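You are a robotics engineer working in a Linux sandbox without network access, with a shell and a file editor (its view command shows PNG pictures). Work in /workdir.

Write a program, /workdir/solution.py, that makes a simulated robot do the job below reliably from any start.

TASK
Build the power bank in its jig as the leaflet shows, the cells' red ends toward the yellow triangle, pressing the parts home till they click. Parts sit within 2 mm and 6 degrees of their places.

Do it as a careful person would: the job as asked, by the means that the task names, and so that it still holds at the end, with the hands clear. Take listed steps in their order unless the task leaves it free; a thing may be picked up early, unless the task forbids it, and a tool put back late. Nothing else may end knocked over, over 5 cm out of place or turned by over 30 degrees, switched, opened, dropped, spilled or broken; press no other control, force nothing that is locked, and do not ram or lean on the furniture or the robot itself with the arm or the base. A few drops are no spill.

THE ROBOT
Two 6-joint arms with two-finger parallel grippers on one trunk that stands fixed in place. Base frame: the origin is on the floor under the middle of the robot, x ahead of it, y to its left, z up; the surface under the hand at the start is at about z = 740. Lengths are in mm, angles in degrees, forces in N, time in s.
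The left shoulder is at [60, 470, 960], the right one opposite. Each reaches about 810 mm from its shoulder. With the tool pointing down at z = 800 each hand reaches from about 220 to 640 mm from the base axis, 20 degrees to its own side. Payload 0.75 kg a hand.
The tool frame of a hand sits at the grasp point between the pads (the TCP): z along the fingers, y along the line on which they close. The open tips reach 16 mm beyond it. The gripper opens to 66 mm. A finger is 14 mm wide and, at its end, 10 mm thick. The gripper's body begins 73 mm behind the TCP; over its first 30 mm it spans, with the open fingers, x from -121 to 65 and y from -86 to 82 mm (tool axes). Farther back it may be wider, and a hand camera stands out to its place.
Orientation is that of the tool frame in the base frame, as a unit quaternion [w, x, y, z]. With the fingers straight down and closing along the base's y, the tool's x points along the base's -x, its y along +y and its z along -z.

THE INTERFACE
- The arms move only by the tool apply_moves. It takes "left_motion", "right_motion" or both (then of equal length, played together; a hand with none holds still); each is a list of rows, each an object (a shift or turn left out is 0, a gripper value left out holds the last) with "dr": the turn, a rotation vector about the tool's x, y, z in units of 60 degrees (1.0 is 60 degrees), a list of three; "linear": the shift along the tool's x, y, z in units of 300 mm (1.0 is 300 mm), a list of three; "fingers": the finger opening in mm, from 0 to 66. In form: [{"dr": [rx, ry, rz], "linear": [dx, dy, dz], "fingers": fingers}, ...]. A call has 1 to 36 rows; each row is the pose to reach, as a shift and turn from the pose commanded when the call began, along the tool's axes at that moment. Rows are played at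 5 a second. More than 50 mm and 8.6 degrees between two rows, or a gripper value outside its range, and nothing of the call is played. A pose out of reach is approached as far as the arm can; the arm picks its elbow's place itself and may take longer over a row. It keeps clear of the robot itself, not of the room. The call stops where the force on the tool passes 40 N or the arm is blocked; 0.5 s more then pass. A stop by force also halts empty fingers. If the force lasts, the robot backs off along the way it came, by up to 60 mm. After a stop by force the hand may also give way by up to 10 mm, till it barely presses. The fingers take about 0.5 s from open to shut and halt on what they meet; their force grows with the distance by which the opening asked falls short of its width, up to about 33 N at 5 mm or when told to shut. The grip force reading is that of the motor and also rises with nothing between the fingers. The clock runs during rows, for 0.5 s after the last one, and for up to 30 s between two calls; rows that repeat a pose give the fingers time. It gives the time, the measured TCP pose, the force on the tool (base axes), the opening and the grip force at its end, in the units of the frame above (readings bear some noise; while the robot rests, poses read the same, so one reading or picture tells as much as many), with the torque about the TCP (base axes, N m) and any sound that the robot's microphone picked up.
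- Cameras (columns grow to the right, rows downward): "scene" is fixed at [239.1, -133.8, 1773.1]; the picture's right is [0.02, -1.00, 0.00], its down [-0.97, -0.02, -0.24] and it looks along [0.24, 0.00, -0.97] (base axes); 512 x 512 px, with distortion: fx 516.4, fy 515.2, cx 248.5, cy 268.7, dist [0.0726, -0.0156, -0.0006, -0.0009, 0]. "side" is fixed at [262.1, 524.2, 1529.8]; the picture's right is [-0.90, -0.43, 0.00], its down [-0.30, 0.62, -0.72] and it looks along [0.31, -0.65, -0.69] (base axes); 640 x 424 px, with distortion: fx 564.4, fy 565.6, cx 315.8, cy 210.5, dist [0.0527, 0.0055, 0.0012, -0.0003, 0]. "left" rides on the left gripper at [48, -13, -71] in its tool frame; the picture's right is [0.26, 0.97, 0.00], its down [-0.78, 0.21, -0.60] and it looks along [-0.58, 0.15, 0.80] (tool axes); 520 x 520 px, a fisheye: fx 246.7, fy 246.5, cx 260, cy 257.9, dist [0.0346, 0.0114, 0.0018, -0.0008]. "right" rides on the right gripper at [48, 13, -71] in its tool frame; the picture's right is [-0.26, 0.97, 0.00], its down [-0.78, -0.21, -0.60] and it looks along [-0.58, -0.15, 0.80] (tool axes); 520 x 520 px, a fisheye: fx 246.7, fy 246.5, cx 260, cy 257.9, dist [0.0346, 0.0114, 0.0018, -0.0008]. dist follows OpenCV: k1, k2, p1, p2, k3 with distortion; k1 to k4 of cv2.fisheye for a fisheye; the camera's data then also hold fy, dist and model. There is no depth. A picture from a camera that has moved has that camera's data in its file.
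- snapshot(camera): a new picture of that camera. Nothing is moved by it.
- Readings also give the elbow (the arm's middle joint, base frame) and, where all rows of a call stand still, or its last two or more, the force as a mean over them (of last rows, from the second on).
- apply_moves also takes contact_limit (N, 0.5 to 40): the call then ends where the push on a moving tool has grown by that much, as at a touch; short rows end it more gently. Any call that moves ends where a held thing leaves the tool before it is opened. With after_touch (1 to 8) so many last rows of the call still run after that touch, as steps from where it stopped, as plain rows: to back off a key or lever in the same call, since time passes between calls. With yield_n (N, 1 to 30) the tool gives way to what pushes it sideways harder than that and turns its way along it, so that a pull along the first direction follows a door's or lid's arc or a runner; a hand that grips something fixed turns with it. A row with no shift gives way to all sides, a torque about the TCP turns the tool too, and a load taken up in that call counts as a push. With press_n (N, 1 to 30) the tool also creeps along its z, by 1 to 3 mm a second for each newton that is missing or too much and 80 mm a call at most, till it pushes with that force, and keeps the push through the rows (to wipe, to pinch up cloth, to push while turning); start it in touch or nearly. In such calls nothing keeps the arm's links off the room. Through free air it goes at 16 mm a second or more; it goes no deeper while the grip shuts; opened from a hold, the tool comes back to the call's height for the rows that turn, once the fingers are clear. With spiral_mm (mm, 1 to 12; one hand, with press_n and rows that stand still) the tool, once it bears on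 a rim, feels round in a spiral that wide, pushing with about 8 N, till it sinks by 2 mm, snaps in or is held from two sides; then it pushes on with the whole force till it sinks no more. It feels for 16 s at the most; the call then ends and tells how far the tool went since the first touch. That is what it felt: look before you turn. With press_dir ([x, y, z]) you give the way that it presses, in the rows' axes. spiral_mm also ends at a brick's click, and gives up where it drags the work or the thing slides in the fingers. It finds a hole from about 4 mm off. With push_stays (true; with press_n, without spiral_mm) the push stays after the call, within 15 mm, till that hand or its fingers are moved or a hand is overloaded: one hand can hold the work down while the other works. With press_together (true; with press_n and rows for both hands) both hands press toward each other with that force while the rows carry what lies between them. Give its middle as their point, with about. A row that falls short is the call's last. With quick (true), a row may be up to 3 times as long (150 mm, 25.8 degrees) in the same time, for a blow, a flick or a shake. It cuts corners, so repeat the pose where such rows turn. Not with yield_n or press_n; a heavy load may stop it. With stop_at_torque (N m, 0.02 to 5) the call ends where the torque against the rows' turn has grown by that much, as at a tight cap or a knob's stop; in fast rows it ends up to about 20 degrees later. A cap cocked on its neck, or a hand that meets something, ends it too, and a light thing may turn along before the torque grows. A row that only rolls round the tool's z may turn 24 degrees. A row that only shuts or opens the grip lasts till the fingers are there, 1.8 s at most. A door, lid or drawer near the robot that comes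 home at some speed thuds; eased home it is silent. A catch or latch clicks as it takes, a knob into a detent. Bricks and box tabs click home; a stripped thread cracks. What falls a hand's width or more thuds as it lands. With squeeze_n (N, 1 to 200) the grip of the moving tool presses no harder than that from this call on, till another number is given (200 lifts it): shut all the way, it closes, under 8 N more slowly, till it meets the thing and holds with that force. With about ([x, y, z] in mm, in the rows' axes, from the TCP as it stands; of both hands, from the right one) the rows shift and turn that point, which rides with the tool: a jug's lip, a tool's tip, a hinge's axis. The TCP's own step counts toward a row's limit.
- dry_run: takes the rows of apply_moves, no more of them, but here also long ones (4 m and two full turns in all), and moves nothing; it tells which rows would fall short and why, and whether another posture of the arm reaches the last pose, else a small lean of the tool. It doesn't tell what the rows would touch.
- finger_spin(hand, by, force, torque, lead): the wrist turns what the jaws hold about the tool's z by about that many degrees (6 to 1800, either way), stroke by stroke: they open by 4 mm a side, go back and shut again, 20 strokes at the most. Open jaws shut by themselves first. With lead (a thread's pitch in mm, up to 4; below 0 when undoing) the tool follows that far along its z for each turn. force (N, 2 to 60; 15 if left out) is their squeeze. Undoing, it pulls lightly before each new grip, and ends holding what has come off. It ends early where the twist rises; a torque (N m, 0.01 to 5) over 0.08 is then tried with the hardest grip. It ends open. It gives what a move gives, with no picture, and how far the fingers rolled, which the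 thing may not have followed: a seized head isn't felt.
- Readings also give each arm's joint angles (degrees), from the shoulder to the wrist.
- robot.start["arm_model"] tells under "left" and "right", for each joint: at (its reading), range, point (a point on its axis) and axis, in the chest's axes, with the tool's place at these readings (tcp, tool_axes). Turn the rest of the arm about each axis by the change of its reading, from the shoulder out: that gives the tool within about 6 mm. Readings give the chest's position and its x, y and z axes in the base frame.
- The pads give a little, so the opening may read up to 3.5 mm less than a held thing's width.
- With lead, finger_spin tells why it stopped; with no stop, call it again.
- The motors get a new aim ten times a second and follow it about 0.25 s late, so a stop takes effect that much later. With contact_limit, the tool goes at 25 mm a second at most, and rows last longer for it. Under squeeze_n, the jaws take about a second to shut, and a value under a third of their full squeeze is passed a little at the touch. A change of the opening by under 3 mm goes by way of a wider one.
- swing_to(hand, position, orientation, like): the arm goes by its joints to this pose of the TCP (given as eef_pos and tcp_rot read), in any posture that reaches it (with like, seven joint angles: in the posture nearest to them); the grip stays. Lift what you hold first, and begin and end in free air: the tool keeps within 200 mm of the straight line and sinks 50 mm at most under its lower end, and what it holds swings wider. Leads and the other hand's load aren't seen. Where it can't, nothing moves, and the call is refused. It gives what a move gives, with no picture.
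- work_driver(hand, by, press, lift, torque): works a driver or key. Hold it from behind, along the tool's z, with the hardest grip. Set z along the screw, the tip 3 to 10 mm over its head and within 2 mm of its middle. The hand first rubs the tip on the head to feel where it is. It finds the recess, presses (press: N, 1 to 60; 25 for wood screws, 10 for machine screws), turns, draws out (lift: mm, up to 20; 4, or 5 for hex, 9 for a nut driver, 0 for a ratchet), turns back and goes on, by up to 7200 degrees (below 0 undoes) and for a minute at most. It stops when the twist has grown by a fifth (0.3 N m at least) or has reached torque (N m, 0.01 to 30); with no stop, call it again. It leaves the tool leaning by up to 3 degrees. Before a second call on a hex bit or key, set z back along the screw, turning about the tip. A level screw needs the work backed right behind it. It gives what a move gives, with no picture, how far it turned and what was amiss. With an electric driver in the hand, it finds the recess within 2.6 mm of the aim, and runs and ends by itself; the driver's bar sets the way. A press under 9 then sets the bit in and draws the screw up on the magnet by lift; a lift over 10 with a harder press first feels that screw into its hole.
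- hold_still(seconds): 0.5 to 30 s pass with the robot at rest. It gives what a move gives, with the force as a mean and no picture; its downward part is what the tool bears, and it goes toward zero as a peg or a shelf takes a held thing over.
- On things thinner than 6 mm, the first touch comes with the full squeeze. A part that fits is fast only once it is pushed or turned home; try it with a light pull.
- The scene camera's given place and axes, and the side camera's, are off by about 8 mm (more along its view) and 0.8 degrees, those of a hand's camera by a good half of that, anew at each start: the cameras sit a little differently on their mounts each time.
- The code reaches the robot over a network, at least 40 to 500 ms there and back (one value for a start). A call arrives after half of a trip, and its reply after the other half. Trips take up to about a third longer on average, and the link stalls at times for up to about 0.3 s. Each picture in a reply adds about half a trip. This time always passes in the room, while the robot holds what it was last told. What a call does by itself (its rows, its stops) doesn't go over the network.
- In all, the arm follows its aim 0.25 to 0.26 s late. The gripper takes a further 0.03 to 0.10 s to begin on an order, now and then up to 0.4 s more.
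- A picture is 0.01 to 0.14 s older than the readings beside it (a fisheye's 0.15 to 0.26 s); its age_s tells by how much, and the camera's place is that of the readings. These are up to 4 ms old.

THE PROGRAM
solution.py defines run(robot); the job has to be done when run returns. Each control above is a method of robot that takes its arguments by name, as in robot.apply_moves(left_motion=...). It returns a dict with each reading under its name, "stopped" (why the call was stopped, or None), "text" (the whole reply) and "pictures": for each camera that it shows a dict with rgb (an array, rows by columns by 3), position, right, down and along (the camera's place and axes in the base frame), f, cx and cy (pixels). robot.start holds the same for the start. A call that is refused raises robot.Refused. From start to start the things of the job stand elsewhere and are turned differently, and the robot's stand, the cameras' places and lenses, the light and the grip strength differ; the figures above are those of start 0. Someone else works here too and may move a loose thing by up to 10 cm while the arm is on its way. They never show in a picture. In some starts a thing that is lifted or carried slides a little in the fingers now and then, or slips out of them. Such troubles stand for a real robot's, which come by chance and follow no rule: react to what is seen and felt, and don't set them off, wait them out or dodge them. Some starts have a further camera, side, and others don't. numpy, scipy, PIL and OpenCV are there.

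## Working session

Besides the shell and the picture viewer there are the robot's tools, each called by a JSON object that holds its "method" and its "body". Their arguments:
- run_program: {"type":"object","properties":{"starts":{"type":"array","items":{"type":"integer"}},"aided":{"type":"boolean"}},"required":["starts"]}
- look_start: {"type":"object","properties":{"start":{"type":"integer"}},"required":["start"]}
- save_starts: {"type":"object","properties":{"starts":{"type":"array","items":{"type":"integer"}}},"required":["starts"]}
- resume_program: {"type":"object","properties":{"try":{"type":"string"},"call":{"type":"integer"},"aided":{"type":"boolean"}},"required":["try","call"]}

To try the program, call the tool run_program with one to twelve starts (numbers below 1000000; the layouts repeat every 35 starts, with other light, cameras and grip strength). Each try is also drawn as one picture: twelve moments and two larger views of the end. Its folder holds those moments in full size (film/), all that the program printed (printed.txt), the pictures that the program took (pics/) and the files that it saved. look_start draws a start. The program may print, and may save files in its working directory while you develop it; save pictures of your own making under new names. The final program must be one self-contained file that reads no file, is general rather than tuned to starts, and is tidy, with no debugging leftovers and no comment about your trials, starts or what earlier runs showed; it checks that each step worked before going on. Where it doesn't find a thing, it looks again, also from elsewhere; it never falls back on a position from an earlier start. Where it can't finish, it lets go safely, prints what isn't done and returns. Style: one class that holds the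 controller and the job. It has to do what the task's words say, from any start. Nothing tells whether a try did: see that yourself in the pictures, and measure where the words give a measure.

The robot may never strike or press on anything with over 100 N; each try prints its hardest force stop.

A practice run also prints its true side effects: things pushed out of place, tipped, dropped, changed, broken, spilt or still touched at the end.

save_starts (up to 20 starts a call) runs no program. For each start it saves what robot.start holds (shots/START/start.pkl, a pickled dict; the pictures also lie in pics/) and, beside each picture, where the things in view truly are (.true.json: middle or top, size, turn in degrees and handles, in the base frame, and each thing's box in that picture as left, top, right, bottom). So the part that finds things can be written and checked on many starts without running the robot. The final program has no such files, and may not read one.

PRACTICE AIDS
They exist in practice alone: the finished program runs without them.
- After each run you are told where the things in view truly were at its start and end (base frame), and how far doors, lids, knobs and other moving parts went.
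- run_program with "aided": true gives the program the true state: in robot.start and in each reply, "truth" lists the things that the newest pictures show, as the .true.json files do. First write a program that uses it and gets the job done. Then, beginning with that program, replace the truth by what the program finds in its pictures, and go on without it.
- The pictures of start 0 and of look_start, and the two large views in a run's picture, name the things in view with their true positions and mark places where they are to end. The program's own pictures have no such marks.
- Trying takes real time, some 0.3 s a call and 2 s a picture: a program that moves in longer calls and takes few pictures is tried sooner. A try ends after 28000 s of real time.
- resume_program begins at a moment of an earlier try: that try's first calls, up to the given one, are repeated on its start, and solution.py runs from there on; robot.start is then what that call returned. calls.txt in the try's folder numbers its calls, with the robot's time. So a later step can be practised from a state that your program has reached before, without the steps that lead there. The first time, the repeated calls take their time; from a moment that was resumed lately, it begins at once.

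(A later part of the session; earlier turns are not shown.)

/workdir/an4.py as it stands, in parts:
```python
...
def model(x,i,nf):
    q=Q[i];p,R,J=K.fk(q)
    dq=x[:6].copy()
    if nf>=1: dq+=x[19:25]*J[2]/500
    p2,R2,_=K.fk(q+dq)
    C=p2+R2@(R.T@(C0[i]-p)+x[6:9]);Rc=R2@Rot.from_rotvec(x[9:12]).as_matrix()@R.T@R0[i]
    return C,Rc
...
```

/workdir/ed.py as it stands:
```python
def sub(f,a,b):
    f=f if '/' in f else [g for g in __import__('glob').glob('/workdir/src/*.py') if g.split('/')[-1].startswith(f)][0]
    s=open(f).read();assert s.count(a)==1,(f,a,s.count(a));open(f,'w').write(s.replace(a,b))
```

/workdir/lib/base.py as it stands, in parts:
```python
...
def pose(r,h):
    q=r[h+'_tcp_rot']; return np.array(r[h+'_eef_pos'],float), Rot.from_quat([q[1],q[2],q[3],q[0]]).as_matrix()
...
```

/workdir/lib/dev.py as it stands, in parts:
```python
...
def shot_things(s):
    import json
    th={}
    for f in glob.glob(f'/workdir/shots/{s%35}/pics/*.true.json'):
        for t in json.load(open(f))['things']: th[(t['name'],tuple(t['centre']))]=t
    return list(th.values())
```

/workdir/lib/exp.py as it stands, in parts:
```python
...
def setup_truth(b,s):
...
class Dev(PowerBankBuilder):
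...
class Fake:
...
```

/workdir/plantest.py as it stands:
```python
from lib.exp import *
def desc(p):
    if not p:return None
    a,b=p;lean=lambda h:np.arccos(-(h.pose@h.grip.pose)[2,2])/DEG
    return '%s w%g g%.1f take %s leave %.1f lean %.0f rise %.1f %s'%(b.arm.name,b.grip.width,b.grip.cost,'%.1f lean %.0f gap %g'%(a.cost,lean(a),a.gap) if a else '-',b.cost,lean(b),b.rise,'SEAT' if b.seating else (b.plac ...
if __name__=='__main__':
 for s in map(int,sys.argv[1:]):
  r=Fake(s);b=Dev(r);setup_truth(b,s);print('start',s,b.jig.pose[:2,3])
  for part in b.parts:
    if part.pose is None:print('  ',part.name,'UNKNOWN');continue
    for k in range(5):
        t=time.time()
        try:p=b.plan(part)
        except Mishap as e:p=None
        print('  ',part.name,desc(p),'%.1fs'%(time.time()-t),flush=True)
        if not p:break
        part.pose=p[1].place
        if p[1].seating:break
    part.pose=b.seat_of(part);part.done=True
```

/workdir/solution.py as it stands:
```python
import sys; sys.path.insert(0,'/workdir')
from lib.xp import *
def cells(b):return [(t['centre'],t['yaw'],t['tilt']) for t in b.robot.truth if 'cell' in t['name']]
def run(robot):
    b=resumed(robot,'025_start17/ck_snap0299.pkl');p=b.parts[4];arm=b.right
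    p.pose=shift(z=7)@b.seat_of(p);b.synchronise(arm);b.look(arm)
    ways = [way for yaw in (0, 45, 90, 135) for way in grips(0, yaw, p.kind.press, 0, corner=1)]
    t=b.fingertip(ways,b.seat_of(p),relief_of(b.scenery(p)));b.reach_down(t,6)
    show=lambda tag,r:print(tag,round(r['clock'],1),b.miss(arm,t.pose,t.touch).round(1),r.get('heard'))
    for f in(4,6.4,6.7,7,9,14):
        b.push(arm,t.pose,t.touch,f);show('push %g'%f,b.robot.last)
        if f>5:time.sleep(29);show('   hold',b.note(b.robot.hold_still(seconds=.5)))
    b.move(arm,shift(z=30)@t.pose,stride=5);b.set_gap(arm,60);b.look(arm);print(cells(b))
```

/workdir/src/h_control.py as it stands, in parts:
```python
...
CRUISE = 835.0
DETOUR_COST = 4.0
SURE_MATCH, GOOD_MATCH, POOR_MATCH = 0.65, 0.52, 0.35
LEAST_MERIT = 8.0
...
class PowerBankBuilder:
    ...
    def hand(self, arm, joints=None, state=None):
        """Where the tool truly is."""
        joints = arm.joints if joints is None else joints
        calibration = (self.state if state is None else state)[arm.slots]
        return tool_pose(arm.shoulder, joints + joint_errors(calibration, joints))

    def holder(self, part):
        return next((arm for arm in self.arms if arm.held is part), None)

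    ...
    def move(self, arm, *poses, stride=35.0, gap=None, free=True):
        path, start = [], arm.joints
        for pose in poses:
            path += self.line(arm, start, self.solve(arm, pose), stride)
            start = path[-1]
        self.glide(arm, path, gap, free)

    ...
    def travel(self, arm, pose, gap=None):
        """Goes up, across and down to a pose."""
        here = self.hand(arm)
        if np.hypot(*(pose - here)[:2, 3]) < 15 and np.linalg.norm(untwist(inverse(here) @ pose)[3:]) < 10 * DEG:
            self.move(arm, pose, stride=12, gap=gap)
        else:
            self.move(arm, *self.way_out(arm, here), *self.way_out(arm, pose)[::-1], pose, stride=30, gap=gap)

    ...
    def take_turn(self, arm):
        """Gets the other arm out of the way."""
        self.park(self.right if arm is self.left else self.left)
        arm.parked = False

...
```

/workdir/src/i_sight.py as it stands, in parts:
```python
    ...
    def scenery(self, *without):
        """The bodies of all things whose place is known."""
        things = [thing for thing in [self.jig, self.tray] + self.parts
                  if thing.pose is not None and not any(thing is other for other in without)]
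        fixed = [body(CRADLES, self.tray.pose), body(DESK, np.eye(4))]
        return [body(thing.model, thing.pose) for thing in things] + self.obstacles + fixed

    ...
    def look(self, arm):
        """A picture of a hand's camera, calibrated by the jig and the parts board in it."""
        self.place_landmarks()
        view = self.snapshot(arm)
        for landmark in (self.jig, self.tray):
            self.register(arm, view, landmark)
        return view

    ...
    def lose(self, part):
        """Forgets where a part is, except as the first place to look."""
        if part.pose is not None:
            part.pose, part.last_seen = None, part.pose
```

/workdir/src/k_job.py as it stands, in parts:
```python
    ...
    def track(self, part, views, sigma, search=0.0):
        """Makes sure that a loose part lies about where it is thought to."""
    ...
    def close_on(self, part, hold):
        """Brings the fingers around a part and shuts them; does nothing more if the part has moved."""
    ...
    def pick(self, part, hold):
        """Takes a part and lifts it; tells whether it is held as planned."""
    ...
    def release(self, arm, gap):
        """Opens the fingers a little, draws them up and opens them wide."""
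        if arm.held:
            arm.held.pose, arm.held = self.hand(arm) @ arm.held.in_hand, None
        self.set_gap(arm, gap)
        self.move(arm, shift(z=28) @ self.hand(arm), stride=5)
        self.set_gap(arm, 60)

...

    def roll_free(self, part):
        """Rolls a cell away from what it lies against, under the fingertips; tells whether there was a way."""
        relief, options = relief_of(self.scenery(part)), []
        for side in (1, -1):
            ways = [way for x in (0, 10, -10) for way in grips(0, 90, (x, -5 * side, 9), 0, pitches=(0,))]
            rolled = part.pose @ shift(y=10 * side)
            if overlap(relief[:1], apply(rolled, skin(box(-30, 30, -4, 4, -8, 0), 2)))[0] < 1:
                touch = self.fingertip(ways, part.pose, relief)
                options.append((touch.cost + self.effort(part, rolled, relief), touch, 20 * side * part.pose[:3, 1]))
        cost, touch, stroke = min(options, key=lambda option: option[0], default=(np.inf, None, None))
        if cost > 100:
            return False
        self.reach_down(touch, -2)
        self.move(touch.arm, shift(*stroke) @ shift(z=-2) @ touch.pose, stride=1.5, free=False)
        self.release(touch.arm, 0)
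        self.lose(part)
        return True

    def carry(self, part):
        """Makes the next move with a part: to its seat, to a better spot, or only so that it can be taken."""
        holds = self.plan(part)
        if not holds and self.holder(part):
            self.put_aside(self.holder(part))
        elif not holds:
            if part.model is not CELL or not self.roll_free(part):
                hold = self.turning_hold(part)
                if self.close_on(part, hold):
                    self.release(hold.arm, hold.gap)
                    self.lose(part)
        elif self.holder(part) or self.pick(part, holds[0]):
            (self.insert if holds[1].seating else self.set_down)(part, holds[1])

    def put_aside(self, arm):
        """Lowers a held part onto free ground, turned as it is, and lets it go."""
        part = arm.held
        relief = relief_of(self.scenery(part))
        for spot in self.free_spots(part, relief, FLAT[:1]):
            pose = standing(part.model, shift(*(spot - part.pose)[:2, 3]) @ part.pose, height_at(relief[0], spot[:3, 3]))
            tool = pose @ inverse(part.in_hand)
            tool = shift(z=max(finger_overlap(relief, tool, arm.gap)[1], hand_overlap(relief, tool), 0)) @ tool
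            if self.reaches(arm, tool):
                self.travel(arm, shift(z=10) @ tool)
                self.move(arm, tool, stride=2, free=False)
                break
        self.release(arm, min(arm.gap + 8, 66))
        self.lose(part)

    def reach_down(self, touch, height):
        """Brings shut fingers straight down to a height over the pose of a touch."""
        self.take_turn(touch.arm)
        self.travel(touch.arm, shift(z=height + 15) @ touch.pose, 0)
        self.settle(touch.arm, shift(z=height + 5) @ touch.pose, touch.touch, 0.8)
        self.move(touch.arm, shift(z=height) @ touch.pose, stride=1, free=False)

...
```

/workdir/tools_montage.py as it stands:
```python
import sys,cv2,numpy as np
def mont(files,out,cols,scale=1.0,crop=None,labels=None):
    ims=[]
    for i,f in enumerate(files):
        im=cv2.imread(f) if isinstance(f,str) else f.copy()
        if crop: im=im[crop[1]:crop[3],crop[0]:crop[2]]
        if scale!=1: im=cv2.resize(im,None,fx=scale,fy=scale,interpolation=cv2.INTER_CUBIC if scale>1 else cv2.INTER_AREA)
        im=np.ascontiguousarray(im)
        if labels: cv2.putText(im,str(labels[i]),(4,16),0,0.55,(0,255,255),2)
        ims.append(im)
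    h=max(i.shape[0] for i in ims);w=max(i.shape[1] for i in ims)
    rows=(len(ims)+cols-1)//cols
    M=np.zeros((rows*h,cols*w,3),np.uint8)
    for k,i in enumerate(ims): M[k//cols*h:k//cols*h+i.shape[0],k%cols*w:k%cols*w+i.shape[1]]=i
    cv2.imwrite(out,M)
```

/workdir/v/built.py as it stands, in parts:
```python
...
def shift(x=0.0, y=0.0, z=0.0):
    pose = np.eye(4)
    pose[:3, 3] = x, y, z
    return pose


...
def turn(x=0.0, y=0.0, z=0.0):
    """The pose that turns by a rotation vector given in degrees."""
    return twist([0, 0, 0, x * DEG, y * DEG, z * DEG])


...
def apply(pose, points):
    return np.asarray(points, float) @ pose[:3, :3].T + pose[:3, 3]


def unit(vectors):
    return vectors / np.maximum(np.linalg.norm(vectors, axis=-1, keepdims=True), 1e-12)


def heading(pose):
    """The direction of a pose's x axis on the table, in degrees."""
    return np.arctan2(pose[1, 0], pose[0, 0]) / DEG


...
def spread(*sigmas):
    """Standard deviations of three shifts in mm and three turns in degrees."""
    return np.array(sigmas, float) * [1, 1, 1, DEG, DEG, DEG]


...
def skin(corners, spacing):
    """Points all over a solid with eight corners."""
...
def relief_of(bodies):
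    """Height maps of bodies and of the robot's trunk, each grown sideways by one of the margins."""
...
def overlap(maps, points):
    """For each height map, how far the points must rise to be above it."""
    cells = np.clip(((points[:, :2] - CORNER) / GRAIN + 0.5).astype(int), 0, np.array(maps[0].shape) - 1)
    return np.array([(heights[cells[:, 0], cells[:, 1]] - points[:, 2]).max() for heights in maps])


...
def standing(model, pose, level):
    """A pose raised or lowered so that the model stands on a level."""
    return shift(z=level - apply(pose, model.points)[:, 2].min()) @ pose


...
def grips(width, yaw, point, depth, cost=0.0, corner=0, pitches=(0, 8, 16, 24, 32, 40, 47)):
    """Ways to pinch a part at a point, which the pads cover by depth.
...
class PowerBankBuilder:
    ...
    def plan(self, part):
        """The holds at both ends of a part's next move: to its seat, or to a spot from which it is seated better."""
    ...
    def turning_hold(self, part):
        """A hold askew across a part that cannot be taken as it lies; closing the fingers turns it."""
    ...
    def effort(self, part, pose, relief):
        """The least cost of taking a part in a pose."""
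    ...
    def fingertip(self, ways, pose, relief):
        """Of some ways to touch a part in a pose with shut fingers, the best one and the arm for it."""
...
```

```bash
cd /workdir; grep -E "locate cell" runs/025_start18/log.txt | tail -2 | cut -c1-150; ./py - <<'EOF'
from lib.exp import *
R={}
for s in range(35):
    for t in shot_things(s):
        c=t['centre'];d=min(np.hypot(c[0]-60,c[1]-y) for y in(470,-470))
        R.setdefault(t['name'],[]).append((d,c[0],c[1]))
for k,v in R.items():
    v=np.array(v);print(k,len(v),'dist',np.percentile(v[:,0],[0,50,90,100]).round(),'x',v[:,1].min(),v[:,1].max(),'y',v[:,2].min(),v[:,2].max())
EOF
grep -h -i -E "moved|someone|person" runs/02[3-9]_*/printed.txt runs/02[3-9]_*/calls.txt 2>/dev/null | head -5; ls runs/025_start18 | grep -v -E 'ck_|^f[0-9]'
```

```text
 103   312   locate cell at [ 267. -463.] 0.11 m-50 (280.7 -445.3 752.6 h-81.1 up1.00) TRUE(348 -342 749 h142 t0) #10 1.2s
 112   337   locate cell at [ 754. -256.] 0.82 m147 (756.3 -257.4 744.9 h-33.4 up1.00) TRUE(767 -248 749 h147 t113) #11 1.0s
lower shell 35 dist [449. 492. 535. 577.] x 315.0 535.0 y -107.0 143.0
upper shell 35 dist [426. 467. 530. 530.] x 313.0 428.0 y -187.0 13.0
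lithium cell 140 dist [244. 461. 673. 725.] x 241.0 733.0 y -396.0 148.0
charge board 35 dist [559. 589. 626. 664.] x 467.0 580.0 y -107.0 93.0
charge indicator 35 dist [550. 589. 605. 630.] x 466.0 580.0 y -165.0 35.0
power button 34 dist [328. 573. 678. 710.] x 233.0 725.0 y -406.0 67.0
indicator window 35 dist [497. 540. 590. 590.] x 464.0 580.0 y -255.0 -55.0
port panel 35 dist [296. 575. 665. 700.] x 271.0 711.0 y -411.0 170.0
torch panel 35 dist [253. 539. 672. 696.] x 236.0 695.0 y -369.0 72.0
replacement screen 35 dist [248. 297. 308. 347.] x 305.0 405.0 y -483.0 -283.0
pressure plate 32 dist [407. 446. 457. 506.] x 465.0 565.0 y -483.0 -283.0
power bank parts board 29 dist [442. 516. 556. 556.] x 365.0 480.0 y -165.0 -15.0
purple phone 4 dist [251. 276. 300. 300.] x 305.0 355.0 y -525.0 -525.0
power bank jig 32 dist [407. 480. 550. 589.] x 365.0 465.0 y 0.0 200.0
phone board 4 dist [325. 330. 371. 389.] x 385.0 435.0 y -575.0 -475.0
power bank leaflet 2 dist [660. 711. 751. 761.] x 682.0 744.0 y 136.0 249.0
foam pad 2 dist [405. 407. 408. 409.] x 465.0 465.0 y -525.0 -475.0
calls.txt
film.png
log.txt
printed.txt
solution.py
```

```bash
cd /workdir; cat lib/exp.py | sed -n 1,84p | grep -n -A22 "def setup_truth"; cat > t9.py <<'EOF'
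# envelope: which far poses have a take hold / a turning hold
from lib.exp import *
r=Fake(0);b=Dev(r);setup_truth(b,0);b.obstacles=[]
for p in b.parts:
    if p.name in('cell','button','torch panel','port panel'):p.pose=None
relief=relief_of(b.scenery())
for i,st in((1,np.eye(4)),(7,np.eye(4)),(7,turn(y=90)),(9,np.eye(4)),(9,turn(y=90)),(6,np.eye(4)),(11,np.eye(4)),(5,np.eye(4))):
    part=b.parts[i];keep=part.pose;print(part.name,'up %.0f'%st[2,2])
    for d in(660,680,700,720,740):
        row=''
        for yaw in range(0,91,15):
            part.pose=standing(part.model,shift(60+d,-470)@turn(z=yaw)@st,TABLE)
            e=b.effort(part,part.pose,relief)
            if np.isfinite(e):row+=' %3.0f'%e
            else:
                try:b.turning_hold(part);row+='   T'
                except Mishap:row+='   -'
        print('  ',d,row,flush=True)
    part.pose=keep
EOF
timeout 570 ./py t9.py
```

```text
10:def setup_truth(b,s):
11-    T=shot_things(s);used=[];b.parts=[]
12-    c=np.array([t for t in T if t['name']=='upper shell'][0]['centre'])
13-    for l,o in((b.jig,[37,187]),(b.tray,[52,-28])):
14-        b.state[l.slots]=[c[0]+o[0],c[1]+o[1],0];l.pose=b.landmark_pose(l,b.state)
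15-    for name,x,y,z in STEPS:
16-        t=[t for t in T if t['name']==TRUE_NAME.get(name,name) and not any(t is u for u in used)]
17-        pose=None
18-        if t:used.append(t[0]);pose=shift(*t[0]['centre'])@turn(z=t[0]['yaw']+90)@turn(y=t[0]['tilt']*(t[0]['tilt']>45 and name!='cell'))
19-        if t and name!='cell' and t[0]['tilt']>45:pose=leaning(KINDS[name].model,shift(*t[0]['centre'])@turn(z=t[0]['yaw']+90)@turn(y=90),relief_of([body(TRAY,b.tray.pose)]))
20-        b.parts.append(Record(name=name,kind=KINDS[name],model=KINDS[name].model,pose=pose,seat=shift(x,y,z),last_seen=None,done=False,in_hand=None,grip=None))
21-class Dev(PowerBankBuilder):
22-    shots=0
23-    def show(self,tag,span=None,c=None):
24-        f=D.LAST;G=[body(t.model,f.motion@t.pose) for t in f.group];Dev.shots+=1
25-        print('  fit#%d %s'%(Dev.shots,tag),six(twist(f.step)),'%.2f %d'%(f.score,f.count))
26-        try:
27-            if c is None:cv2.imwrite('f%03d.jpg'%Dev.shots,draw(f.views[-1],G,f.others,n=400))
28-            else:cv2.imwrite('f%03d.jpg'%Dev.shots,draw(f.views[-1],G,f.others,c,span,n=400))
29-        except Exception as e:print('draw',e)
30-    def refit(self,part,*a,**k):
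31-        r=super().refit(part,*a,**k);self.show(part.name);return r
32-    def refit_assembly(self,view,point):
cell up 1
   660    4   4   5   5  10  19  19
   680    5   6   6  12  18   T   T
   700    8   8  12  18   T   T   -
   720   12  14  22  41   T   -   -
   740   18  24   -   -   -   -   -
button up 1
   660    4   4   4   4   4   4   4
   680    7   7   7   7   7   7   7
   700   11  11  11  11  11  11  11
   720   15  15  15  15  15  15  15
   740    -   -   -   -   -   -   -
button up 0
   660    5   5   8  11   8   5   5
   680    8   8  12   T  11   8   8
   700   15  15  34   T   T  11  11
   720   23  34   T   T   T   -  16
   740    -   -   -   -   -   -   -
port panel up 1
   660    7   7  10   8   5   4   4
   680   10  10  14   T   8   7   7
   700   14  14  18   T  12  11   8
   720   15  18   T   T   T  15  12
   740    -   -   -   -   -   -   -
port panel up 0
   660    8   8  10  12   8   7   8
   680   17  12  12   T  27   9  17
   700   18  25  30   T   T  27  27
   720   30  30   T   T   T   T  32
   740    -   -   -   -   -   -   -
indicator up 1
   660    4   4   7  11   7   4   4
   680    7   7  11   T  11   7   7
   700   11  11  30   T   T  11  11
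   720   15  30   T   T   T   T  15
   740    -   -   -   -   -   -   -
window up 1
   660   14   6   7  27   7   6  14
   680   23   8  27   T  27   8  23
   700   27  27   T   T   T  27  27
   720   31   -   -   -   -   -  31
   740    -   -   -   -   -   -   -
charge board up 1
   660   20  20  23   T  24  21  21
   680    T  24   T   T   T  25   T
   700    -   T   T   T   T   T   T
   720    -   -   T   T   T   T   -
   740    -   -   -   -   -   -   -
```

```bash
cd /workdir; ./py - <<'EOF'
from ed import sub
s=open('src/k_job.py').read()
a=s.index('    def roll_free(self');b=s.index('    def put_aside')
s=s[:a]+'''    def roll_free(self, part):
        """Rolls a cell under the fingertips, away from what it lies against or nearer; tells whether there was a way."""
        relief, options = relief_of(self.scenery(part)), []
        level = shift(*part.pose[:3, 3]) @ turn(z=heading(part.pose))
        for side in (1, -1):
            ways = [way for x, yaw in product((0, 10, -10, 20, -20), range(0, 180, 30))
                    for way in grips(0, yaw, (x, -5 * side, 9), 0, corner=1, pitches=(0, 20, 30, 40, 46, 51))]
            rolled = level @ shift(y=10 * side)
            if overlap(relief[:1], apply(rolled, skin(box(-30, 30, -4, 4, -8, 0), 2)))[0] < 1:
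                touch = self.fingertip(ways, level, relief)
                effort = min(self.effort(part, rolled, relief), 60 + np.linalg.norm(rolled[:2, 3] - MIDDLE) / 10)
                options.append((touch.cost + effort, touch, side))
        cost, touch, side = min(options, key=lambda option: option[0], default=(np.inf, None, None))
        if cost > 160:
            return False
        self.take_turn(touch.arm)
        self.travel(touch.arm, shift(z=25) @ touch.pose, 50)
        self.track(part, [self.look(touch.arm)], spread(4, 4, 0.5, 0.2, 0.2, 4), 6)
        touch.pose = shift(*(part.pose - level)[:3, 3]) @ touch.pose
        self.lose(part)
        self.reach_down(touch, -2.5)
        self.move(touch.arm, shift(*(20 * side * level[:3, 1] - 2.5 * UP)) @ touch.pose, stride=1.5, free=False)
        self.release(touch.arm, 0)
        return True

    def turn_free(self, part):
        """Turns a part by shutting the fingers askew on it, and draws it in if it lies far out."""
        hold = self.turning_hold(part)
        if self.close_on(part, hold):
            away = part.pose[:2, 3] - hold.arm.shoulder[:2]
            draw = shift(*(-25 * unit(away)), 2)
            ground = overlap(relief_of(self.scenery(part))[2:3], apply(draw @ part.pose, skin(part.model.corners, 3)))
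            if np.linalg.norm(away) > 660 and ground[0] < 0:
                self.move(hold.arm, draw @ self.hand(hold.arm), stride=2, free=False)
                part.pose = draw @ part.pose
            self.release(hold.arm, hold.gap)
            self.lose(part)

    def carry(self, part):
        """Makes the next move with a part: to its seat, to a better spot, or only so that it can be taken."""
        holds = self.plan(part)
        if not holds and self.holder(part):
            self.put_aside(self.holder(part))
        elif not holds:
            if part.model is not CELL or not self.roll_free(part):
                self.turn_free(part)
        elif self.holder(part) or self.pick(part, holds[0]):
            (self.insert if holds[1].seating else self.set_down)(part, holds[1])

'''+s[b:]
open('src/k_job.py','w').write(s)
sub('h_','DETOUR_COST = 4.0\n','MIDDLE = np.array([400.0, -100.0])\nDETOUR_COST = 4.0\n')
EOF
cat t3.py; cat > build.sh <<'EOF'
#!/bin/bash
cd /workdir; cat src/*.py > solution.py
EOF
chmod +x build.sh; tail -c 50 src/h_control.py | od -c | tail -3; tail -c 20 src/i_sight.py | od -c | tail -3
```

```text
from lib.exp import *
from plantest import desc
def diag(b,part):
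    relief=relief_of(b.scenery(part));sort=part.kind
    for tag,pose,seat in(('take',part.pose,False),('seat',b.seat_of(part),True)):
        for arm in b.arms:
            st=np.array([b.strain(arm,pose@sort.twins@g.pose) for g in sort.grips]);H=[b.hold(arm,g,pose@sort.twins,x,relief,seat) for g,x in zip(sort.grips,st)]
            print('     ',tag,arm.name,'d%d'%np.hypot(*(pose[:2,3]-arm.shoulder[:2])),'bound %.1f n%d'%(st.min(),np.isfinite(st.min(1)).sum()),'true %.1f n%d'%(min(h.cost for h in H),sum(np.isfinite(h.cost) for h in H)))
for s in map(int,sys.argv[1:]):
  r=Fake(s);b=Dev(r);setup_truth(b,s);print('start',s,b.jig.pose[:2,3]);moves=0;t0=time.time();worst=[]
  for part in b.parts:
    if part.pose is None:print('  ',part.name,'UNKNOWN');continue
    for k in range(5):
        if k==0:b.choose_among_equals(part)
        p=b.plan(part)
        if not p:
            print('  ',part.name,'NONE',k,part.pose[:3,3],round(heading(part.pose)))
            try:h=b.turning_hold(part)
            except Mishap:diag(b,part);break
            t=part.pose@h.grip.pose;print('   turn',h.cost,h.grip.width,h.gap,np.arccos(-t[2,2])/DEG);a=np.arctan2(t[0,1],-t[1,1])/DEG;part.pose=spun(part.pose,((a-heading(part.pose)+90)%180-90)*.8);continue
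        moves+=1
        if p[0].cost>12 or p[1].cost>12 or k>1:print('  ',part.name,desc(p))
        part.pose=p[1].place
        if p[1].seating:break
    part.pose=b.seat_of(part);part.done=True
  print('   moves',moves,'%.0fs'%(time.time()-t0),flush=True)
0000040   e   ,       p   o   i   n   t   ,       f   o   r   c   e   )
0000060  \n  \n
0000062
0000000       =       N   o   n   e   ,       p   a   r   t   .   p   o
0000020   s   e  \n  \n
0000024
```

```bash
cd /workdir; sed -i 's/relief,seat) for g,x/relief,sort.rest if seat else None) for g,x/' t3.py; (timeout 500 ./py t3.py 4 24 > v/t3a.txt 2>&1 &) ; timeout 500 ./py t3.py 25 11 2>&1 | cut -c1-170; sleep 5; cut -c1-170 v/t3a.txt
```

```text
start 25 [365. 200.]
   button right w9 g4.0 take 8.0 lean 34 gap 25 leave 22.6 lean 47 rise 0.0 (array([320., -42., 752.]), 0, 'up1.0')
   button left w9 g0.0 take 0.0 lean 0 gap 25 leave 0.0 lean 0 rise 0.0 SEAT
   port panel right w38.7 g4.0 take 6.1 lean 30 gap 54.7 leave 21.3 lean 47 rise 0.0 (array([320., -42., 754.]), 120, 'up1.0')
   moves 21 29s
start 11 [365. 200.]
   moves 19 8s
start 4 [465.  50.]
   cell NONE 0 [ 703. -230.  749.] -75
   turn 13.861111111111118 50.74847356914577 66 40.000000000000014
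   cell left w18 g0.0 take 3.5 lean 16 gap 27 leave 13.4 lean 16 rise 13.5 SEAT
   charge board right w40 g0.0 take 7.1 lean 32 gap 56 leave 20.2 lean 32 rise 6.7 SEAT
   torch panel right w18.6 g1.0 take 9.6 lean 26 gap 34.6 leave 17.7 lean 32 rise 0.0 (array([354., 118., 743.]), 120, 'up0.0')
   torch panel left w38.7 g4.0 take 8.0 lean 34 gap 54.7 leave 21.3 lean 47 rise 0.0 (array([354., 118., 749.]), -120, 'up1.0')
   torch panel left w38.7 g3.0 take 7.1 lean 32 gap 54.7 leave 14.2 lean 32 rise 0.0 SEAT
   upper shell right w47.8 g4.0 take 7.1 lean 32 gap 63.8 leave 14.7 lean 32 rise 1.1 SEAT
   moves 22 15s
start 24 [365. 150.]
   moves 20 13s
```

```bash
cd /workdir; cp sol_trace.py solution.py; cat solution.py
```

```text
import sys; sys.path.insert(0,'/workdir')
from lib.trace import *
def run(robot): go(robot)
```

{"method": "run_program", "body": {"starts": [4,11,17,18,19,21,24,26], "aided": true}}

```text
start 4: the program ran to its end; ended at 2010 s after 760 calls; force stops 0; side effects: none; picture: runs/035_start4/film.png
truly, at the start (base frame, mm): lower shell middle [428.0, -57.0, 760.0], turned -90.0 degrees; upper shell middle [428.0, -137.0, 759.0], turned -90.0 degrees; lithium cell middle [513.0, -322.0, 752.0], turned -177.0 degrees; lithium cell middle [703.0, -230.0, 749.0], turned -165.0 degrees; lithium cell middle [582.0, -334.0, 752.0], turned 8.0 degrees; lithium cell middle [455.0, -321.0, 752.0], turned -14.0 degrees; charge board middle [580.0, -57.0, 755.0], turned -90.0 degrees; charge indicator middle [580.0, -115.0, 758.0], turned -90.0 degrees; power button middle [566.0, -277.0, 752.0], turned 73.0 degrees; indicator window middle [580.0, -205.0, 755.0], turned -90.0 degrees; port panel middle [380.0,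 -326.0, 749.0], turned -5.0 degrees; torch panel middle [642.0, -257.0, 746.0], turned 40.0 degrees; power bank jig middle [465.0, 50.0, 753.0], turned -90.0 degrees; power bank parts board middle [480.0, -165.0, 751.0], turned -90.0 degrees; replacement screen middle [405.0, -433.0, 754.0], turned -90.0 degrees; pressure plate middle [565.0, -433.0, 757.0], turned -90.0 degrees
truly, at the end (base frame, mm): lower shell middle [465.0, 50.0, 767.0], turned -90.0 degrees; upper shell middle [465.0, 50.0, 777.0], turned -90.0 degrees; lithium cell middle [442.0, 39.0, 771.0], turned -89.0 degrees; lithium cell middle [510.0, 39.0, 772.0], turned 90.0 degrees; lithium cell middle [510.0, 61.0, 772.0], turned -89.0 degrees; lithium cell middle [442.0, 61.0, 771.0], turned -89.0 degrees; charge board middle [395.0, 50.0, 771.0], turned -90.0 degrees; charge indicator middle [395.0, 57.0, 775.0], turned -90.0 degrees; power button middle [395.0, 38.0, 777.0], turned 85.0 degrees; indicator window middle [395.0, 57.0, 784.0], turned -90.0 degrees; port panel middle [380.0, 50.0, 771.0], turned -90.0 degrees; torch panel middle [550.0, 50.0, 771.0], turned -90.0 degrees; bed pad middle [405.0, -617.0, 755.0], turned -90.0 degrees; purple phone middle [405.0, -525.0, 757.0], turned -90.0 degrees; replacement screen middle [405.0, -433.0, 754.0], turned -90.0 degrees; phone board middle [485.0, -525.0, 746.0], turned -90.0 degrees
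The power bank is built.

start 11: the program ran to its end; ended at 1272 s after 394 calls; force stops 0; side effects: none; picture: runs/035_start11/film.png
truly, at the start (base frame, mm): lower shell middle [332.0, 113.0, 758.0], turned 92.0 degrees; upper shell middle [328.0, 13.0, 759.0], turned -90.0 degrees; lithium cell middle [324.0, -118.0, 754.0], turned 34.0 degrees; lithium cell middle [245.0, -194.0, 749.0], turned -94.0 degrees; lithium cell middle [597.0, -86.0, 749.0], turned 163.0 degrees; lithium cell middle [444.0, -186.0, 749.0], turned 103.0 degrees; charge board middle [480.0, 93.0, 755.0], turned -90.0 degrees; charge indicator middle [480.0, 35.0, 758.0], turned -90.0 degrees; power button middle [561.0, -130.0, 747.0], turned 37.0 degrees; indicator window middle [480.0, -55.0, 755.0], turned -90.0 degrees; port panel middle [573.0, 170.0, 749.0], turned -29.0 degrees; torch panel middle [425.0, -74.0, 754.0], turned 93.0 degrees; power bank parts board middle [380.0, -15.0, 751.0], turned -90.0 degrees; replacement screen middle [305.0, -283.0, 754.0], turned -90.0 degrees; power bank jig middle [365.0, 200.0, 753.0], turned -90.0 degrees; pressure plate middle [465.0, -283.0, 757.0], turned -90.0 degrees
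truly, at the end (base frame, mm): lower shell middle [330.0, 117.0, 756.0], turned 92.0 degrees; upper shell middle [328.0, 13.0, 759.0], turned -90.0 degrees; lithium cell middle [324.0, -118.0, 754.0], turned 34.0 degrees; lithium cell middle [245.0, -194.0, 749.0], turned -94.0 degrees; lithium cell middle [597.0, -86.0, 749.0], turned 163.0 degrees; lithium cell middle [444.0, -186.0, 749.0], turned 103.0 degrees; charge board middle [480.0, 93.0, 755.0], turned -90.0 degrees; charge indicator middle [480.0, 35.0, 758.0], turned -90.0 degrees; power button middle [561.0, -130.0, 747.0], turned 37.0 degrees; indicator window middle [480.0, -55.0, 755.0], turned -90.0 degrees; port panel middle [573.0, 170.0, 749.0], turned -29.0 degrees; torch panel middle [425.0, -74.0, 754.0], turned 94.0 degrees; clamp bar middle [301.0, -692.0, 758.0], turned -90.0 degrees; bed pad middle [305.0, -467.0, 755.0], turned -90.0 degrees; clamp bar middle [301.0, -748.0, 758.0], turned -90.0 degrees; thumb nut middle [419.0, -692.0, 752.0], turned -90.0 degrees
Stopped: the lower shell is not built in: the lower shell lies where the hands cannot take it.
Not built in: lower shell, cell, cell, cell, cell, charge board, indicator, button, torch panel, port panel, upper shell, window.

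start 17: the program ran to its end; ended at 1649 s after 535 calls; force stops 2, the hardest at 40 N; side effects: none; picture: runs/035_start17/film.png
truly, at the start (base frame, mm): lower shell middle [378.0, -107.0, 760.0], turned -90.0 degrees; upper shell middle [378.0, -187.0, 759.0], turned -90.0 degrees; lithium cell middle [356.0, -254.0, 754.0], turned 169.0 degrees; lithium cell middle [320.0, -225.0, 754.0], turned -102.0 degrees; lithium cell middle [646.0, -396.0, 749.0], turned -128.0 degrees; lithium cell middle [422.0, -321.0, 754.0], turned -90.0 degrees; charge board middle [530.0, -107.0, 755.0], turned -90.0 degrees; charge indicator middle [530.0, -165.0, 758.0], turned -90.0 degrees; power button middle [529.0, -406.0, 747.0], turned -167.0 degrees; indicator window middle [530.0, -255.0, 755.0], turned -90.0 degrees; port panel middle [361.0, -411.0, 749.0], turned -165.0 degrees; torch panel middle [451.0, -369.0, 752.0], turned 107.0 degrees; power bank jig middle [415.0, 0.0, 753.0], turned -90.0 degrees; pressure plate middle [515.0, -483.0, 757.0], turned -90.0 degrees; replacement screen middle [355.0, -483.0, 754.0], turned -90.0 degrees; phone board middle [435.0, -575.0, 746.0], turned -90.0 degrees
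truly, at the end (base frame, mm): lower shell middle [414.0, 0.0, 767.0], turned -90.0 degrees; upper shell middle [378.0, -188.0, 759.0], turned -91.0 degrees; lithium cell middle [391.0, 11.0, 771.0], turned 89.0 degrees; lithium cell middle [460.0, -11.0, 771.0], turned -89.0 degrees; lithium cell middle [391.0, -11.0, 771.0], turned -91.0 degrees; lithium cell middle [460.0, 11.0, 772.0], turned -90.0 degrees; charge board middle [345.0, 1.0, 770.0], turned -90.0 degrees; charge indicator middle [345.0, 8.0, 774.0], turned -90.0 degrees; power button middle [345.0, -11.0, 777.0], turned -29.0 degrees; indicator window middle [530.0, -256.0, 755.0], turned -90.0 degrees; port panel middle [361.0, -411.0, 749.0], turned -165.0 degrees; torch panel middle [451.0, -370.0, 752.0], turned 107.0 degrees; purple phone middle [355.0, -575.0, 757.0], turned -90.0 degrees; bed pad middle [355.0, -667.0, 755.0], turned -90.0 degrees; replacement screen middle [355.0, -483.0, 754.0], turned -90.0 degrees; phone board middle [435.0, -575.0, 746.0], turned -90.0 degrees
Stopped: the button is not built in: the button lies where the hands cannot take it.
Not built in: button, torch panel, port panel, upper shell, window.

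start 18: the program ran to its end; ended at 2901 s after 1137 calls; force stops 1, the hardest at 40 N; side effects: pb top is still touched; picture: runs/035_start18/film.png
truly, at the start (base frame, mm): lower shell middle [378.0, -57.0, 760.0], turned -90.0 degrees; upper shell middle [378.0, -137.0, 759.0], turned -90.0 degrees; lithium cell middle [733.0, -205.0, 749.0], turned -19.0 degrees; lithium cell middle [348.0, -342.0, 749.0], turned 52.0 degrees; lithium cell middle [600.0, -288.0, 752.0], turned -86.0 degrees; lithium cell middle [297.0, -255.0, 754.0], turned -29.0 degrees; charge board middle [530.0, -57.0, 755.0], turned -90.0 degrees; charge indicator middle [530.0, -115.0, 758.0], turned -90.0 degrees; power button middle [725.0, -297.0, 747.0], turned -158.0 degrees; indicator window middle [530.0, -205.0, 755.0], turned -90.0 degrees; port panel middle [432.0, -322.0, 752.0], turned 99.0 degrees; torch panel middle [616.0, -353.0, 749.0], turned -164.0 degrees; power bank jig middle [415.0, 50.0, 753.0], turned -90.0 degrees; power bank parts board middle [430.0, -165.0, 751.0], turned -90.0 degrees; replacement screen middle [355.0, -433.0, 754.0], turned -90.0 degrees; pressure plate middle [515.0, -433.0, 757.0], turned -90.0 degrees
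truly, at the end (base frame, mm): lower shell middle [413.0, 50.0, 767.0], turned -90.0 degrees; upper shell middle [413.0, 50.0, 777.0], turned -90.0 degrees; lithium cell middle [459.0, 39.0, 771.0], turned 87.0 degrees; lithium cell middle [390.0, 61.0, 771.0], turned -90.0 degrees; lithium cell middle [390.0, 38.0, 771.0], turned -90.0 degrees; lithium cell middle [459.0, 61.0, 771.0], turned -90.0 degrees; charge board middle [343.0, 50.0, 770.0], turned -90.0 degrees; charge indicator middle [343.0, 57.0, 774.0], turned -90.0 degrees; power button middle [344.0, 38.0, 777.0], turned -53.0 degrees; indicator window middle [530.0, -205.0, 755.0], turned -90.0 degrees; port panel middle [328.0, 49.0, 771.0], turned -90.0 degrees; torch panel middle [498.0, 50.0, 771.0], turned -90.0 degrees; power bank jig middle [413.0, 50.0, 753.0], turned -90.0 degrees; bed pad middle [355.0, -617.0, 755.0], turned -90.0 degrees; purple phone middle [355.0, -525.0, 757.0], turned -90.0 degrees; phone board middle [435.0, -525.0, 746.0], turned -90.0 degrees
CRASH ^^^^^^^^^^^^^^^
  File "/workdir/v/built.py", line 1074, in play
    reply = self.note(self.robot.apply_moves(**{arm.name + "_motion": rows}, **options))
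                      ~~~~~~~~~~~~~~~~~~~~~~^^^^^^^^^^^^^^^^^^^^^^^^^^^^^^^^^^^^^^^^^^^
  File "/workdir/lib/trace.py", line 15, in g
    if s.clock>s.cap:raise TimeoutError('cap')
                     ^^^^^^^^^^^^^^^^^^^^^^^^^
TimeoutError: cap

start 19: the program ran to its end; ended at 2906 s after 1025 calls; force stops 0; side effects: pb ports is still touched; pb ports does not stay where it was left; picture: runs/035_start19/film.png
truly, at the start (base frame, mm): lower shell middle [328.0, -7.0, 760.0], turned -90.0 degrees; upper shell middle [328.0, -87.0, 759.0], turned -90.0 degrees; lithium cell middle [719.0, -242.0, 749.0], turned -142.0 degrees; lithium cell middle [329.0, -298.0, 749.0], turned 72.0 degrees; lithium cell middle [344.0, -221.0, 754.0], turned 3.0 degrees; lithium cell middle [629.0, -189.0, 749.0], turned 179.0 degrees; charge board middle [480.0, -7.0, 755.0], turned -90.0 degrees; charge indicator middle [480.0, -65.0, 758.0], turned -90.0 degrees; power button middle [599.0, 67.0, 747.0], turned -59.0 degrees; indicator window middle [480.0, -155.0, 755.0], turned -90.0 degrees; port panel middle [435.0, -189.0, 754.0], turned -169.0 degrees; torch panel middle [401.0, -282.0, 749.0], turned 33.0 degrees; power bank jig middle [365.0, 100.0, 753.0], turned -90.0 degrees; power bank parts board middle [380.0, -115.0, 751.0], turned -90.0 degrees; replacement screen middle [305.0, -383.0, 754.0], turned -90.0 degrees; pressure plate middle [465.0, -383.0, 757.0], turned -90.0 degrees
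truly, at the end (base frame, mm): lower shell middle [365.0, 100.0, 767.0], turned -90.0 degrees; upper shell middle [328.0, -87.0, 759.0], turned -90.0 degrees; lithium cell middle [410.0, 89.0, 771.0], turned 92.0 degrees; lithium cell middle [342.0, 111.0, 771.0], turned -90.0 degrees; lithium cell middle [410.0, 111.0, 771.0], turned -89.0 degrees; lithium cell middle [342.0, 89.0, 771.0], turned -89.0 degrees; charge board middle [295.0, 100.0, 771.0], turned -91.0 degrees; charge indicator middle [296.0, 107.0, 775.0], turned -90.0 degrees; power button middle [295.0, 88.0, 777.0], turned 40.0 degrees; indicator window middle [480.0, -155.0, 755.0], turned -90.0 degrees; port panel middle [282.0, 99.0, 797.0], turned -90.0 degrees; torch panel middle [450.0, 100.0, 771.0], turned -90.0 degrees; power bank jig middle [365.0, 100.0, 753.0], turned -90.0 degrees; bed pad middle [305.0, -567.0, 755.0], turned -90.0 degrees; purple phone middle [305.0, -475.0, 757.0], turned -90.0 degrees; end stop middle [430.0, -569.0, 760.0], turned -90.0 degrees
CRASH shot
    v=super().snapshot(arm)
  File "/workdir/v/built.py", line 1227, in snapshot
    view = view_of(self.note(self.robot.snapshot(camera=arm.name))["pictures"][arm.name])
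                             ~~~~~~~~~~~~~~~~~~~^^^^^^^^^^^^^^^^^
  File "/workdir/lib/trace.py", line 15, in g
    if s.clock>s.cap:raise TimeoutError('cap')
                     ^^^^^^^^^^^^^^^^^^^^^^^^^
TimeoutError: cap

start 21: the program ran to its end; ended at 1952 s after 739 calls; force stops 0; side effects: none; picture: runs/035_start21/film.png
truly, at the start (base frame, mm): lower shell middle [328.0, -7.0, 760.0], turned -90.0 degrees; upper shell middle [328.0, -87.0, 759.0], turned -90.0 degrees; lithium cell middle [274.0, -161.0, 754.0], turned -90.0 degrees; lithium cell middle [274.0, -221.0, 754.0], turned -90.0 degrees; lithium cell middle [338.0, -284.0, 752.0], turned -154.0 degrees; lithium cell middle [556.0, -184.0, 752.0], turned 73.0 degrees; charge board middle [480.0, -7.0, 755.0], turned -90.0 degrees; charge indicator middle [480.0, -65.0, 758.0], turned -90.0 degrees; power button middle [459.0, -305.0, 747.0], turned -153.0 degrees; indicator window middle [480.0, -155.0, 755.0], turned -90.0 degrees; port panel middle [392.0, -189.0, 754.0], turned 37.0 degrees; torch panel middle [693.0, -192.0, 749.0], turned -128.0 degrees; pressure plate middle [465.0, -383.0, 757.0], turned -90.0 degrees; replacement screen middle [305.0, -383.0, 754.0], turned -90.0 degrees; foam pad middle [465.0, -475.0, 755.0], turned -90.0 degrees; phone board middle [385.0, -475.0, 746.0], turned -90.0 degrees
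truly, at the end (base frame, mm): lower shell middle [364.0, 102.0, 767.0], turned -91.0 degrees; upper shell middle [364.0, 102.0, 777.0], turned -91.0 degrees; lithium cell middle [342.0, 113.0, 771.0], turned -90.0 degrees; lithium cell middle [341.0, 91.0, 771.0], turned -90.0 degrees; lithium cell middle [410.0, 90.0, 771.0], turned -90.0 degrees; lithium cell middle [410.0, 113.0, 772.0], turned -90.0 degrees; charge board middle [295.0, 103.0, 771.0], turned -91.0 degrees; charge indicator middle [295.0, 110.0, 775.0], turned -90.0 degrees; power button middle [295.0, 91.0, 777.0], turned 113.0 degrees; indicator window middle [295.0, 110.0, 784.0], turned -91.0 degrees; port panel middle [279.0, 103.0, 771.0], turned -91.0 degrees; torch panel middle [449.0, 101.0, 771.0], turned -91.0 degrees; bed pad middle [305.0, -567.0, 755.0], turned -90.0 degrees; end stop middle [430.0, -569.0, 760.0], turned -90.0 degrees; purple phone middle [305.0, -475.0, 757.0], turned -90.0 degrees; folded blue t-shirt middle [405.0, 696.0, 769.0], turned -89.0 degrees
/workdir/plantest.py:4: RuntimeWarning: invalid value encountered in arccos
  a,b=p;lean=lambda h:np.arccos(-(h.pose@h.grip.pose)[2,2])/DEG
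The power bank is built.

start 24: the program ran to its end; ended at 1899 s after 744 calls; force stops 0; side effects: none; picture: runs/035_start24/film.png
truly, at the start (base frame, mm): lower shell middle [328.0, 43.0, 760.0], turned -90.0 degrees; upper shell middle [328.0, -37.0, 759.0], turned -90.0 degrees; lithium cell middle [329.0, -131.0, 754.0], turned -96.0 degrees; lithium cell middle [357.0, -244.0, 749.0], turned -148.0 degrees; lithium cell middle [559.0, 12.0, 752.0], turned -86.0 degrees; lithium cell middle [640.0, -245.0, 749.0], turned -139.0 degrees; charge board middle [480.0, 43.0, 755.0], turned -90.0 degrees; charge indicator middle [480.0, -15.0, 758.0], turned -90.0 degrees; power button middle [425.0, -191.0, 752.0], turned 71.0 degrees; indicator window middle [480.0, -105.0, 755.0], turned -90.0 degrees; port panel middle [271.0, -262.0, 749.0], turned -29.0 degrees; torch panel middle [547.0, -147.0, 744.0], turned 120.0 degrees; power bank jig middle [365.0, 150.0, 753.0], turned -90.0 degrees; power bank parts board middle [380.0, -65.0, 751.0], turned -90.0 degrees; power bank leaflet middle [744.0, 136.0, 873.0], turned -95.0 degrees; replacement screen middle [305.0, -333.0, 754.0], turned -90.0 degrees
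truly, at the end (base frame, mm): lower shell middle [365.0, 150.0, 767.0], turned -90.0 degrees; upper shell middle [365.0, 150.0, 777.0], turned -90.0 degrees; lithium cell middle [410.0, 161.0, 771.0], turned 92.0 degrees; lithium cell middle [342.0, 161.0, 771.0], turned -90.0 degrees; lithium cell middle [410.0, 139.0, 771.0], turned -89.0 degrees; lithium cell middle [342.0, 139.0, 771.0], turned -89.0 degrees; charge board middle [296.0, 150.0, 771.0], turned -90.0 degrees; charge indicator middle [296.0, 157.0, 775.0], turned -90.0 degrees; power button middle [295.0, 138.0, 777.0], turned -70.0 degrees; indicator window middle [296.0, 157.0, 784.0], turned -90.0 degrees; port panel middle [280.0, 150.0, 771.0], turned -90.0 degrees; torch panel middle [450.0, 150.0, 771.0], turned -90.0 degrees; bed pad middle [305.0, -517.0, 755.0], turned -90.0 degrees; clamp bar middle [301.0, -742.0, 758.0], turned -90.0 degrees; end stop middle [430.0, -519.0, 760.0], turned -90.0 degrees; folded blue t-shirt middle [405.0, 746.0, 769.0], turned -89.0 degrees
/workdir/plantest.py:4: RuntimeWarning: invalid value encountered in arccos
  a,b=p;lean=lambda h:np.arccos(-(h.pose@h.grip.pose)[2,2])/DEG
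The power bank is built.

start 26: the program ran to its end; ended at 2904 s after 979 calls; force stops 0; side effects: none; picture: runs/035_start26/film.png
truly, at the start (base frame, mm): lower shell middle [328.0, 93.0, 760.0], turned -90.0 degrees; upper shell middle [328.0, 13.0, 759.0], turned -90.0 degrees; lithium cell middle [605.0, 52.0, 749.0], turned 177.0 degrees; lithium cell middle [346.0, -104.0, 754.0], turned 123.0 degrees; lithium cell middle [670.0, -78.0, 749.0], turned 112.0 degrees; lithium cell middle [606.0, -200.0, 749.0], turned 61.0 degrees; charge board middle [480.0, 93.0, 755.0], turned -90.0 degrees; charge indicator middle [480.0, 35.0, 758.0], turned -90.0 degrees; power button middle [424.0, -37.0, 752.0], turned -19.0 degrees; indicator window middle [480.0, -55.0, 755.0], turned -90.0 degrees; port panel middle [537.0, 2.0, 753.0], turned 13.0 degrees; torch panel middle [516.0, -60.0, 754.0], turned -93.0 degrees; power bank jig middle [365.0, 200.0, 753.0], turned -90.0 degrees; power bank parts board middle [380.0, -15.0, 751.0], turned -90.0 degrees; replacement screen middle [305.0, -283.0, 754.0], turned -90.0 degrees; pressure plate middle [465.0, -283.0, 757.0], turned -90.0 degrees
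truly, at the end (base frame, mm): lower shell middle [364.0, 201.0, 767.0], turned -91.0 degrees; upper shell middle [328.0, 13.0, 759.0], turned -90.0 degrees; lithium cell middle [410.0, 190.0, 771.0], turned -90.0 degrees; lithium cell middle [342.0, 213.0, 771.0], turned -91.0 degrees; lithium cell middle [341.0, 191.0, 771.0], turned -90.0 degrees; lithium cell middle [410.0, 212.0, 771.0], turned -91.0 degrees; charge board middle [295.0, 203.0, 770.0], turned -91.0 degrees; charge indicator middle [295.0, 210.0, 774.0], turned -92.0 degrees; power button middle [295.0, 191.0, 777.0], turned -75.0 degrees; indicator window middle [480.0, -55.0, 755.0], turned -90.0 degrees; port panel middle [279.0, 202.0, 771.0], turned -91.0 degrees; torch panel middle [449.0, 201.0, 771.0], turned -91.0 degrees; power bank jig middle [365.0, 201.0, 753.0], turned -91.0 degrees; clamp bar middle [301.0, -692.0, 758.0], turned -90.0 degrees; bed pad middle [305.0, -467.0, 755.0], turned -90.0 degrees; clamp bar middle [301.0, -748.0, 758.0], turned -90.0 degrees
CRASH ^^^^^^^^^^^^^^^
  File "/workdir/v/built.py", line 1074, in play
    reply = self.note(self.robot.apply_moves(**{arm.name + "_motion": rows}, **options))
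                      ~~~~~~~~~~~~~~~~~~~~~~^^^^^^^^^^^^^^^^^^^^^^^^^^^^^^^^^^^^^^^^^^^
  File "/workdir/lib/trace.py", line 15, in g
    if s.clock>s.cap:raise TimeoutError('cap')
                     ^^^^^^^^^^^^^^^^^^^^^^^^^
TimeoutError: cap
```

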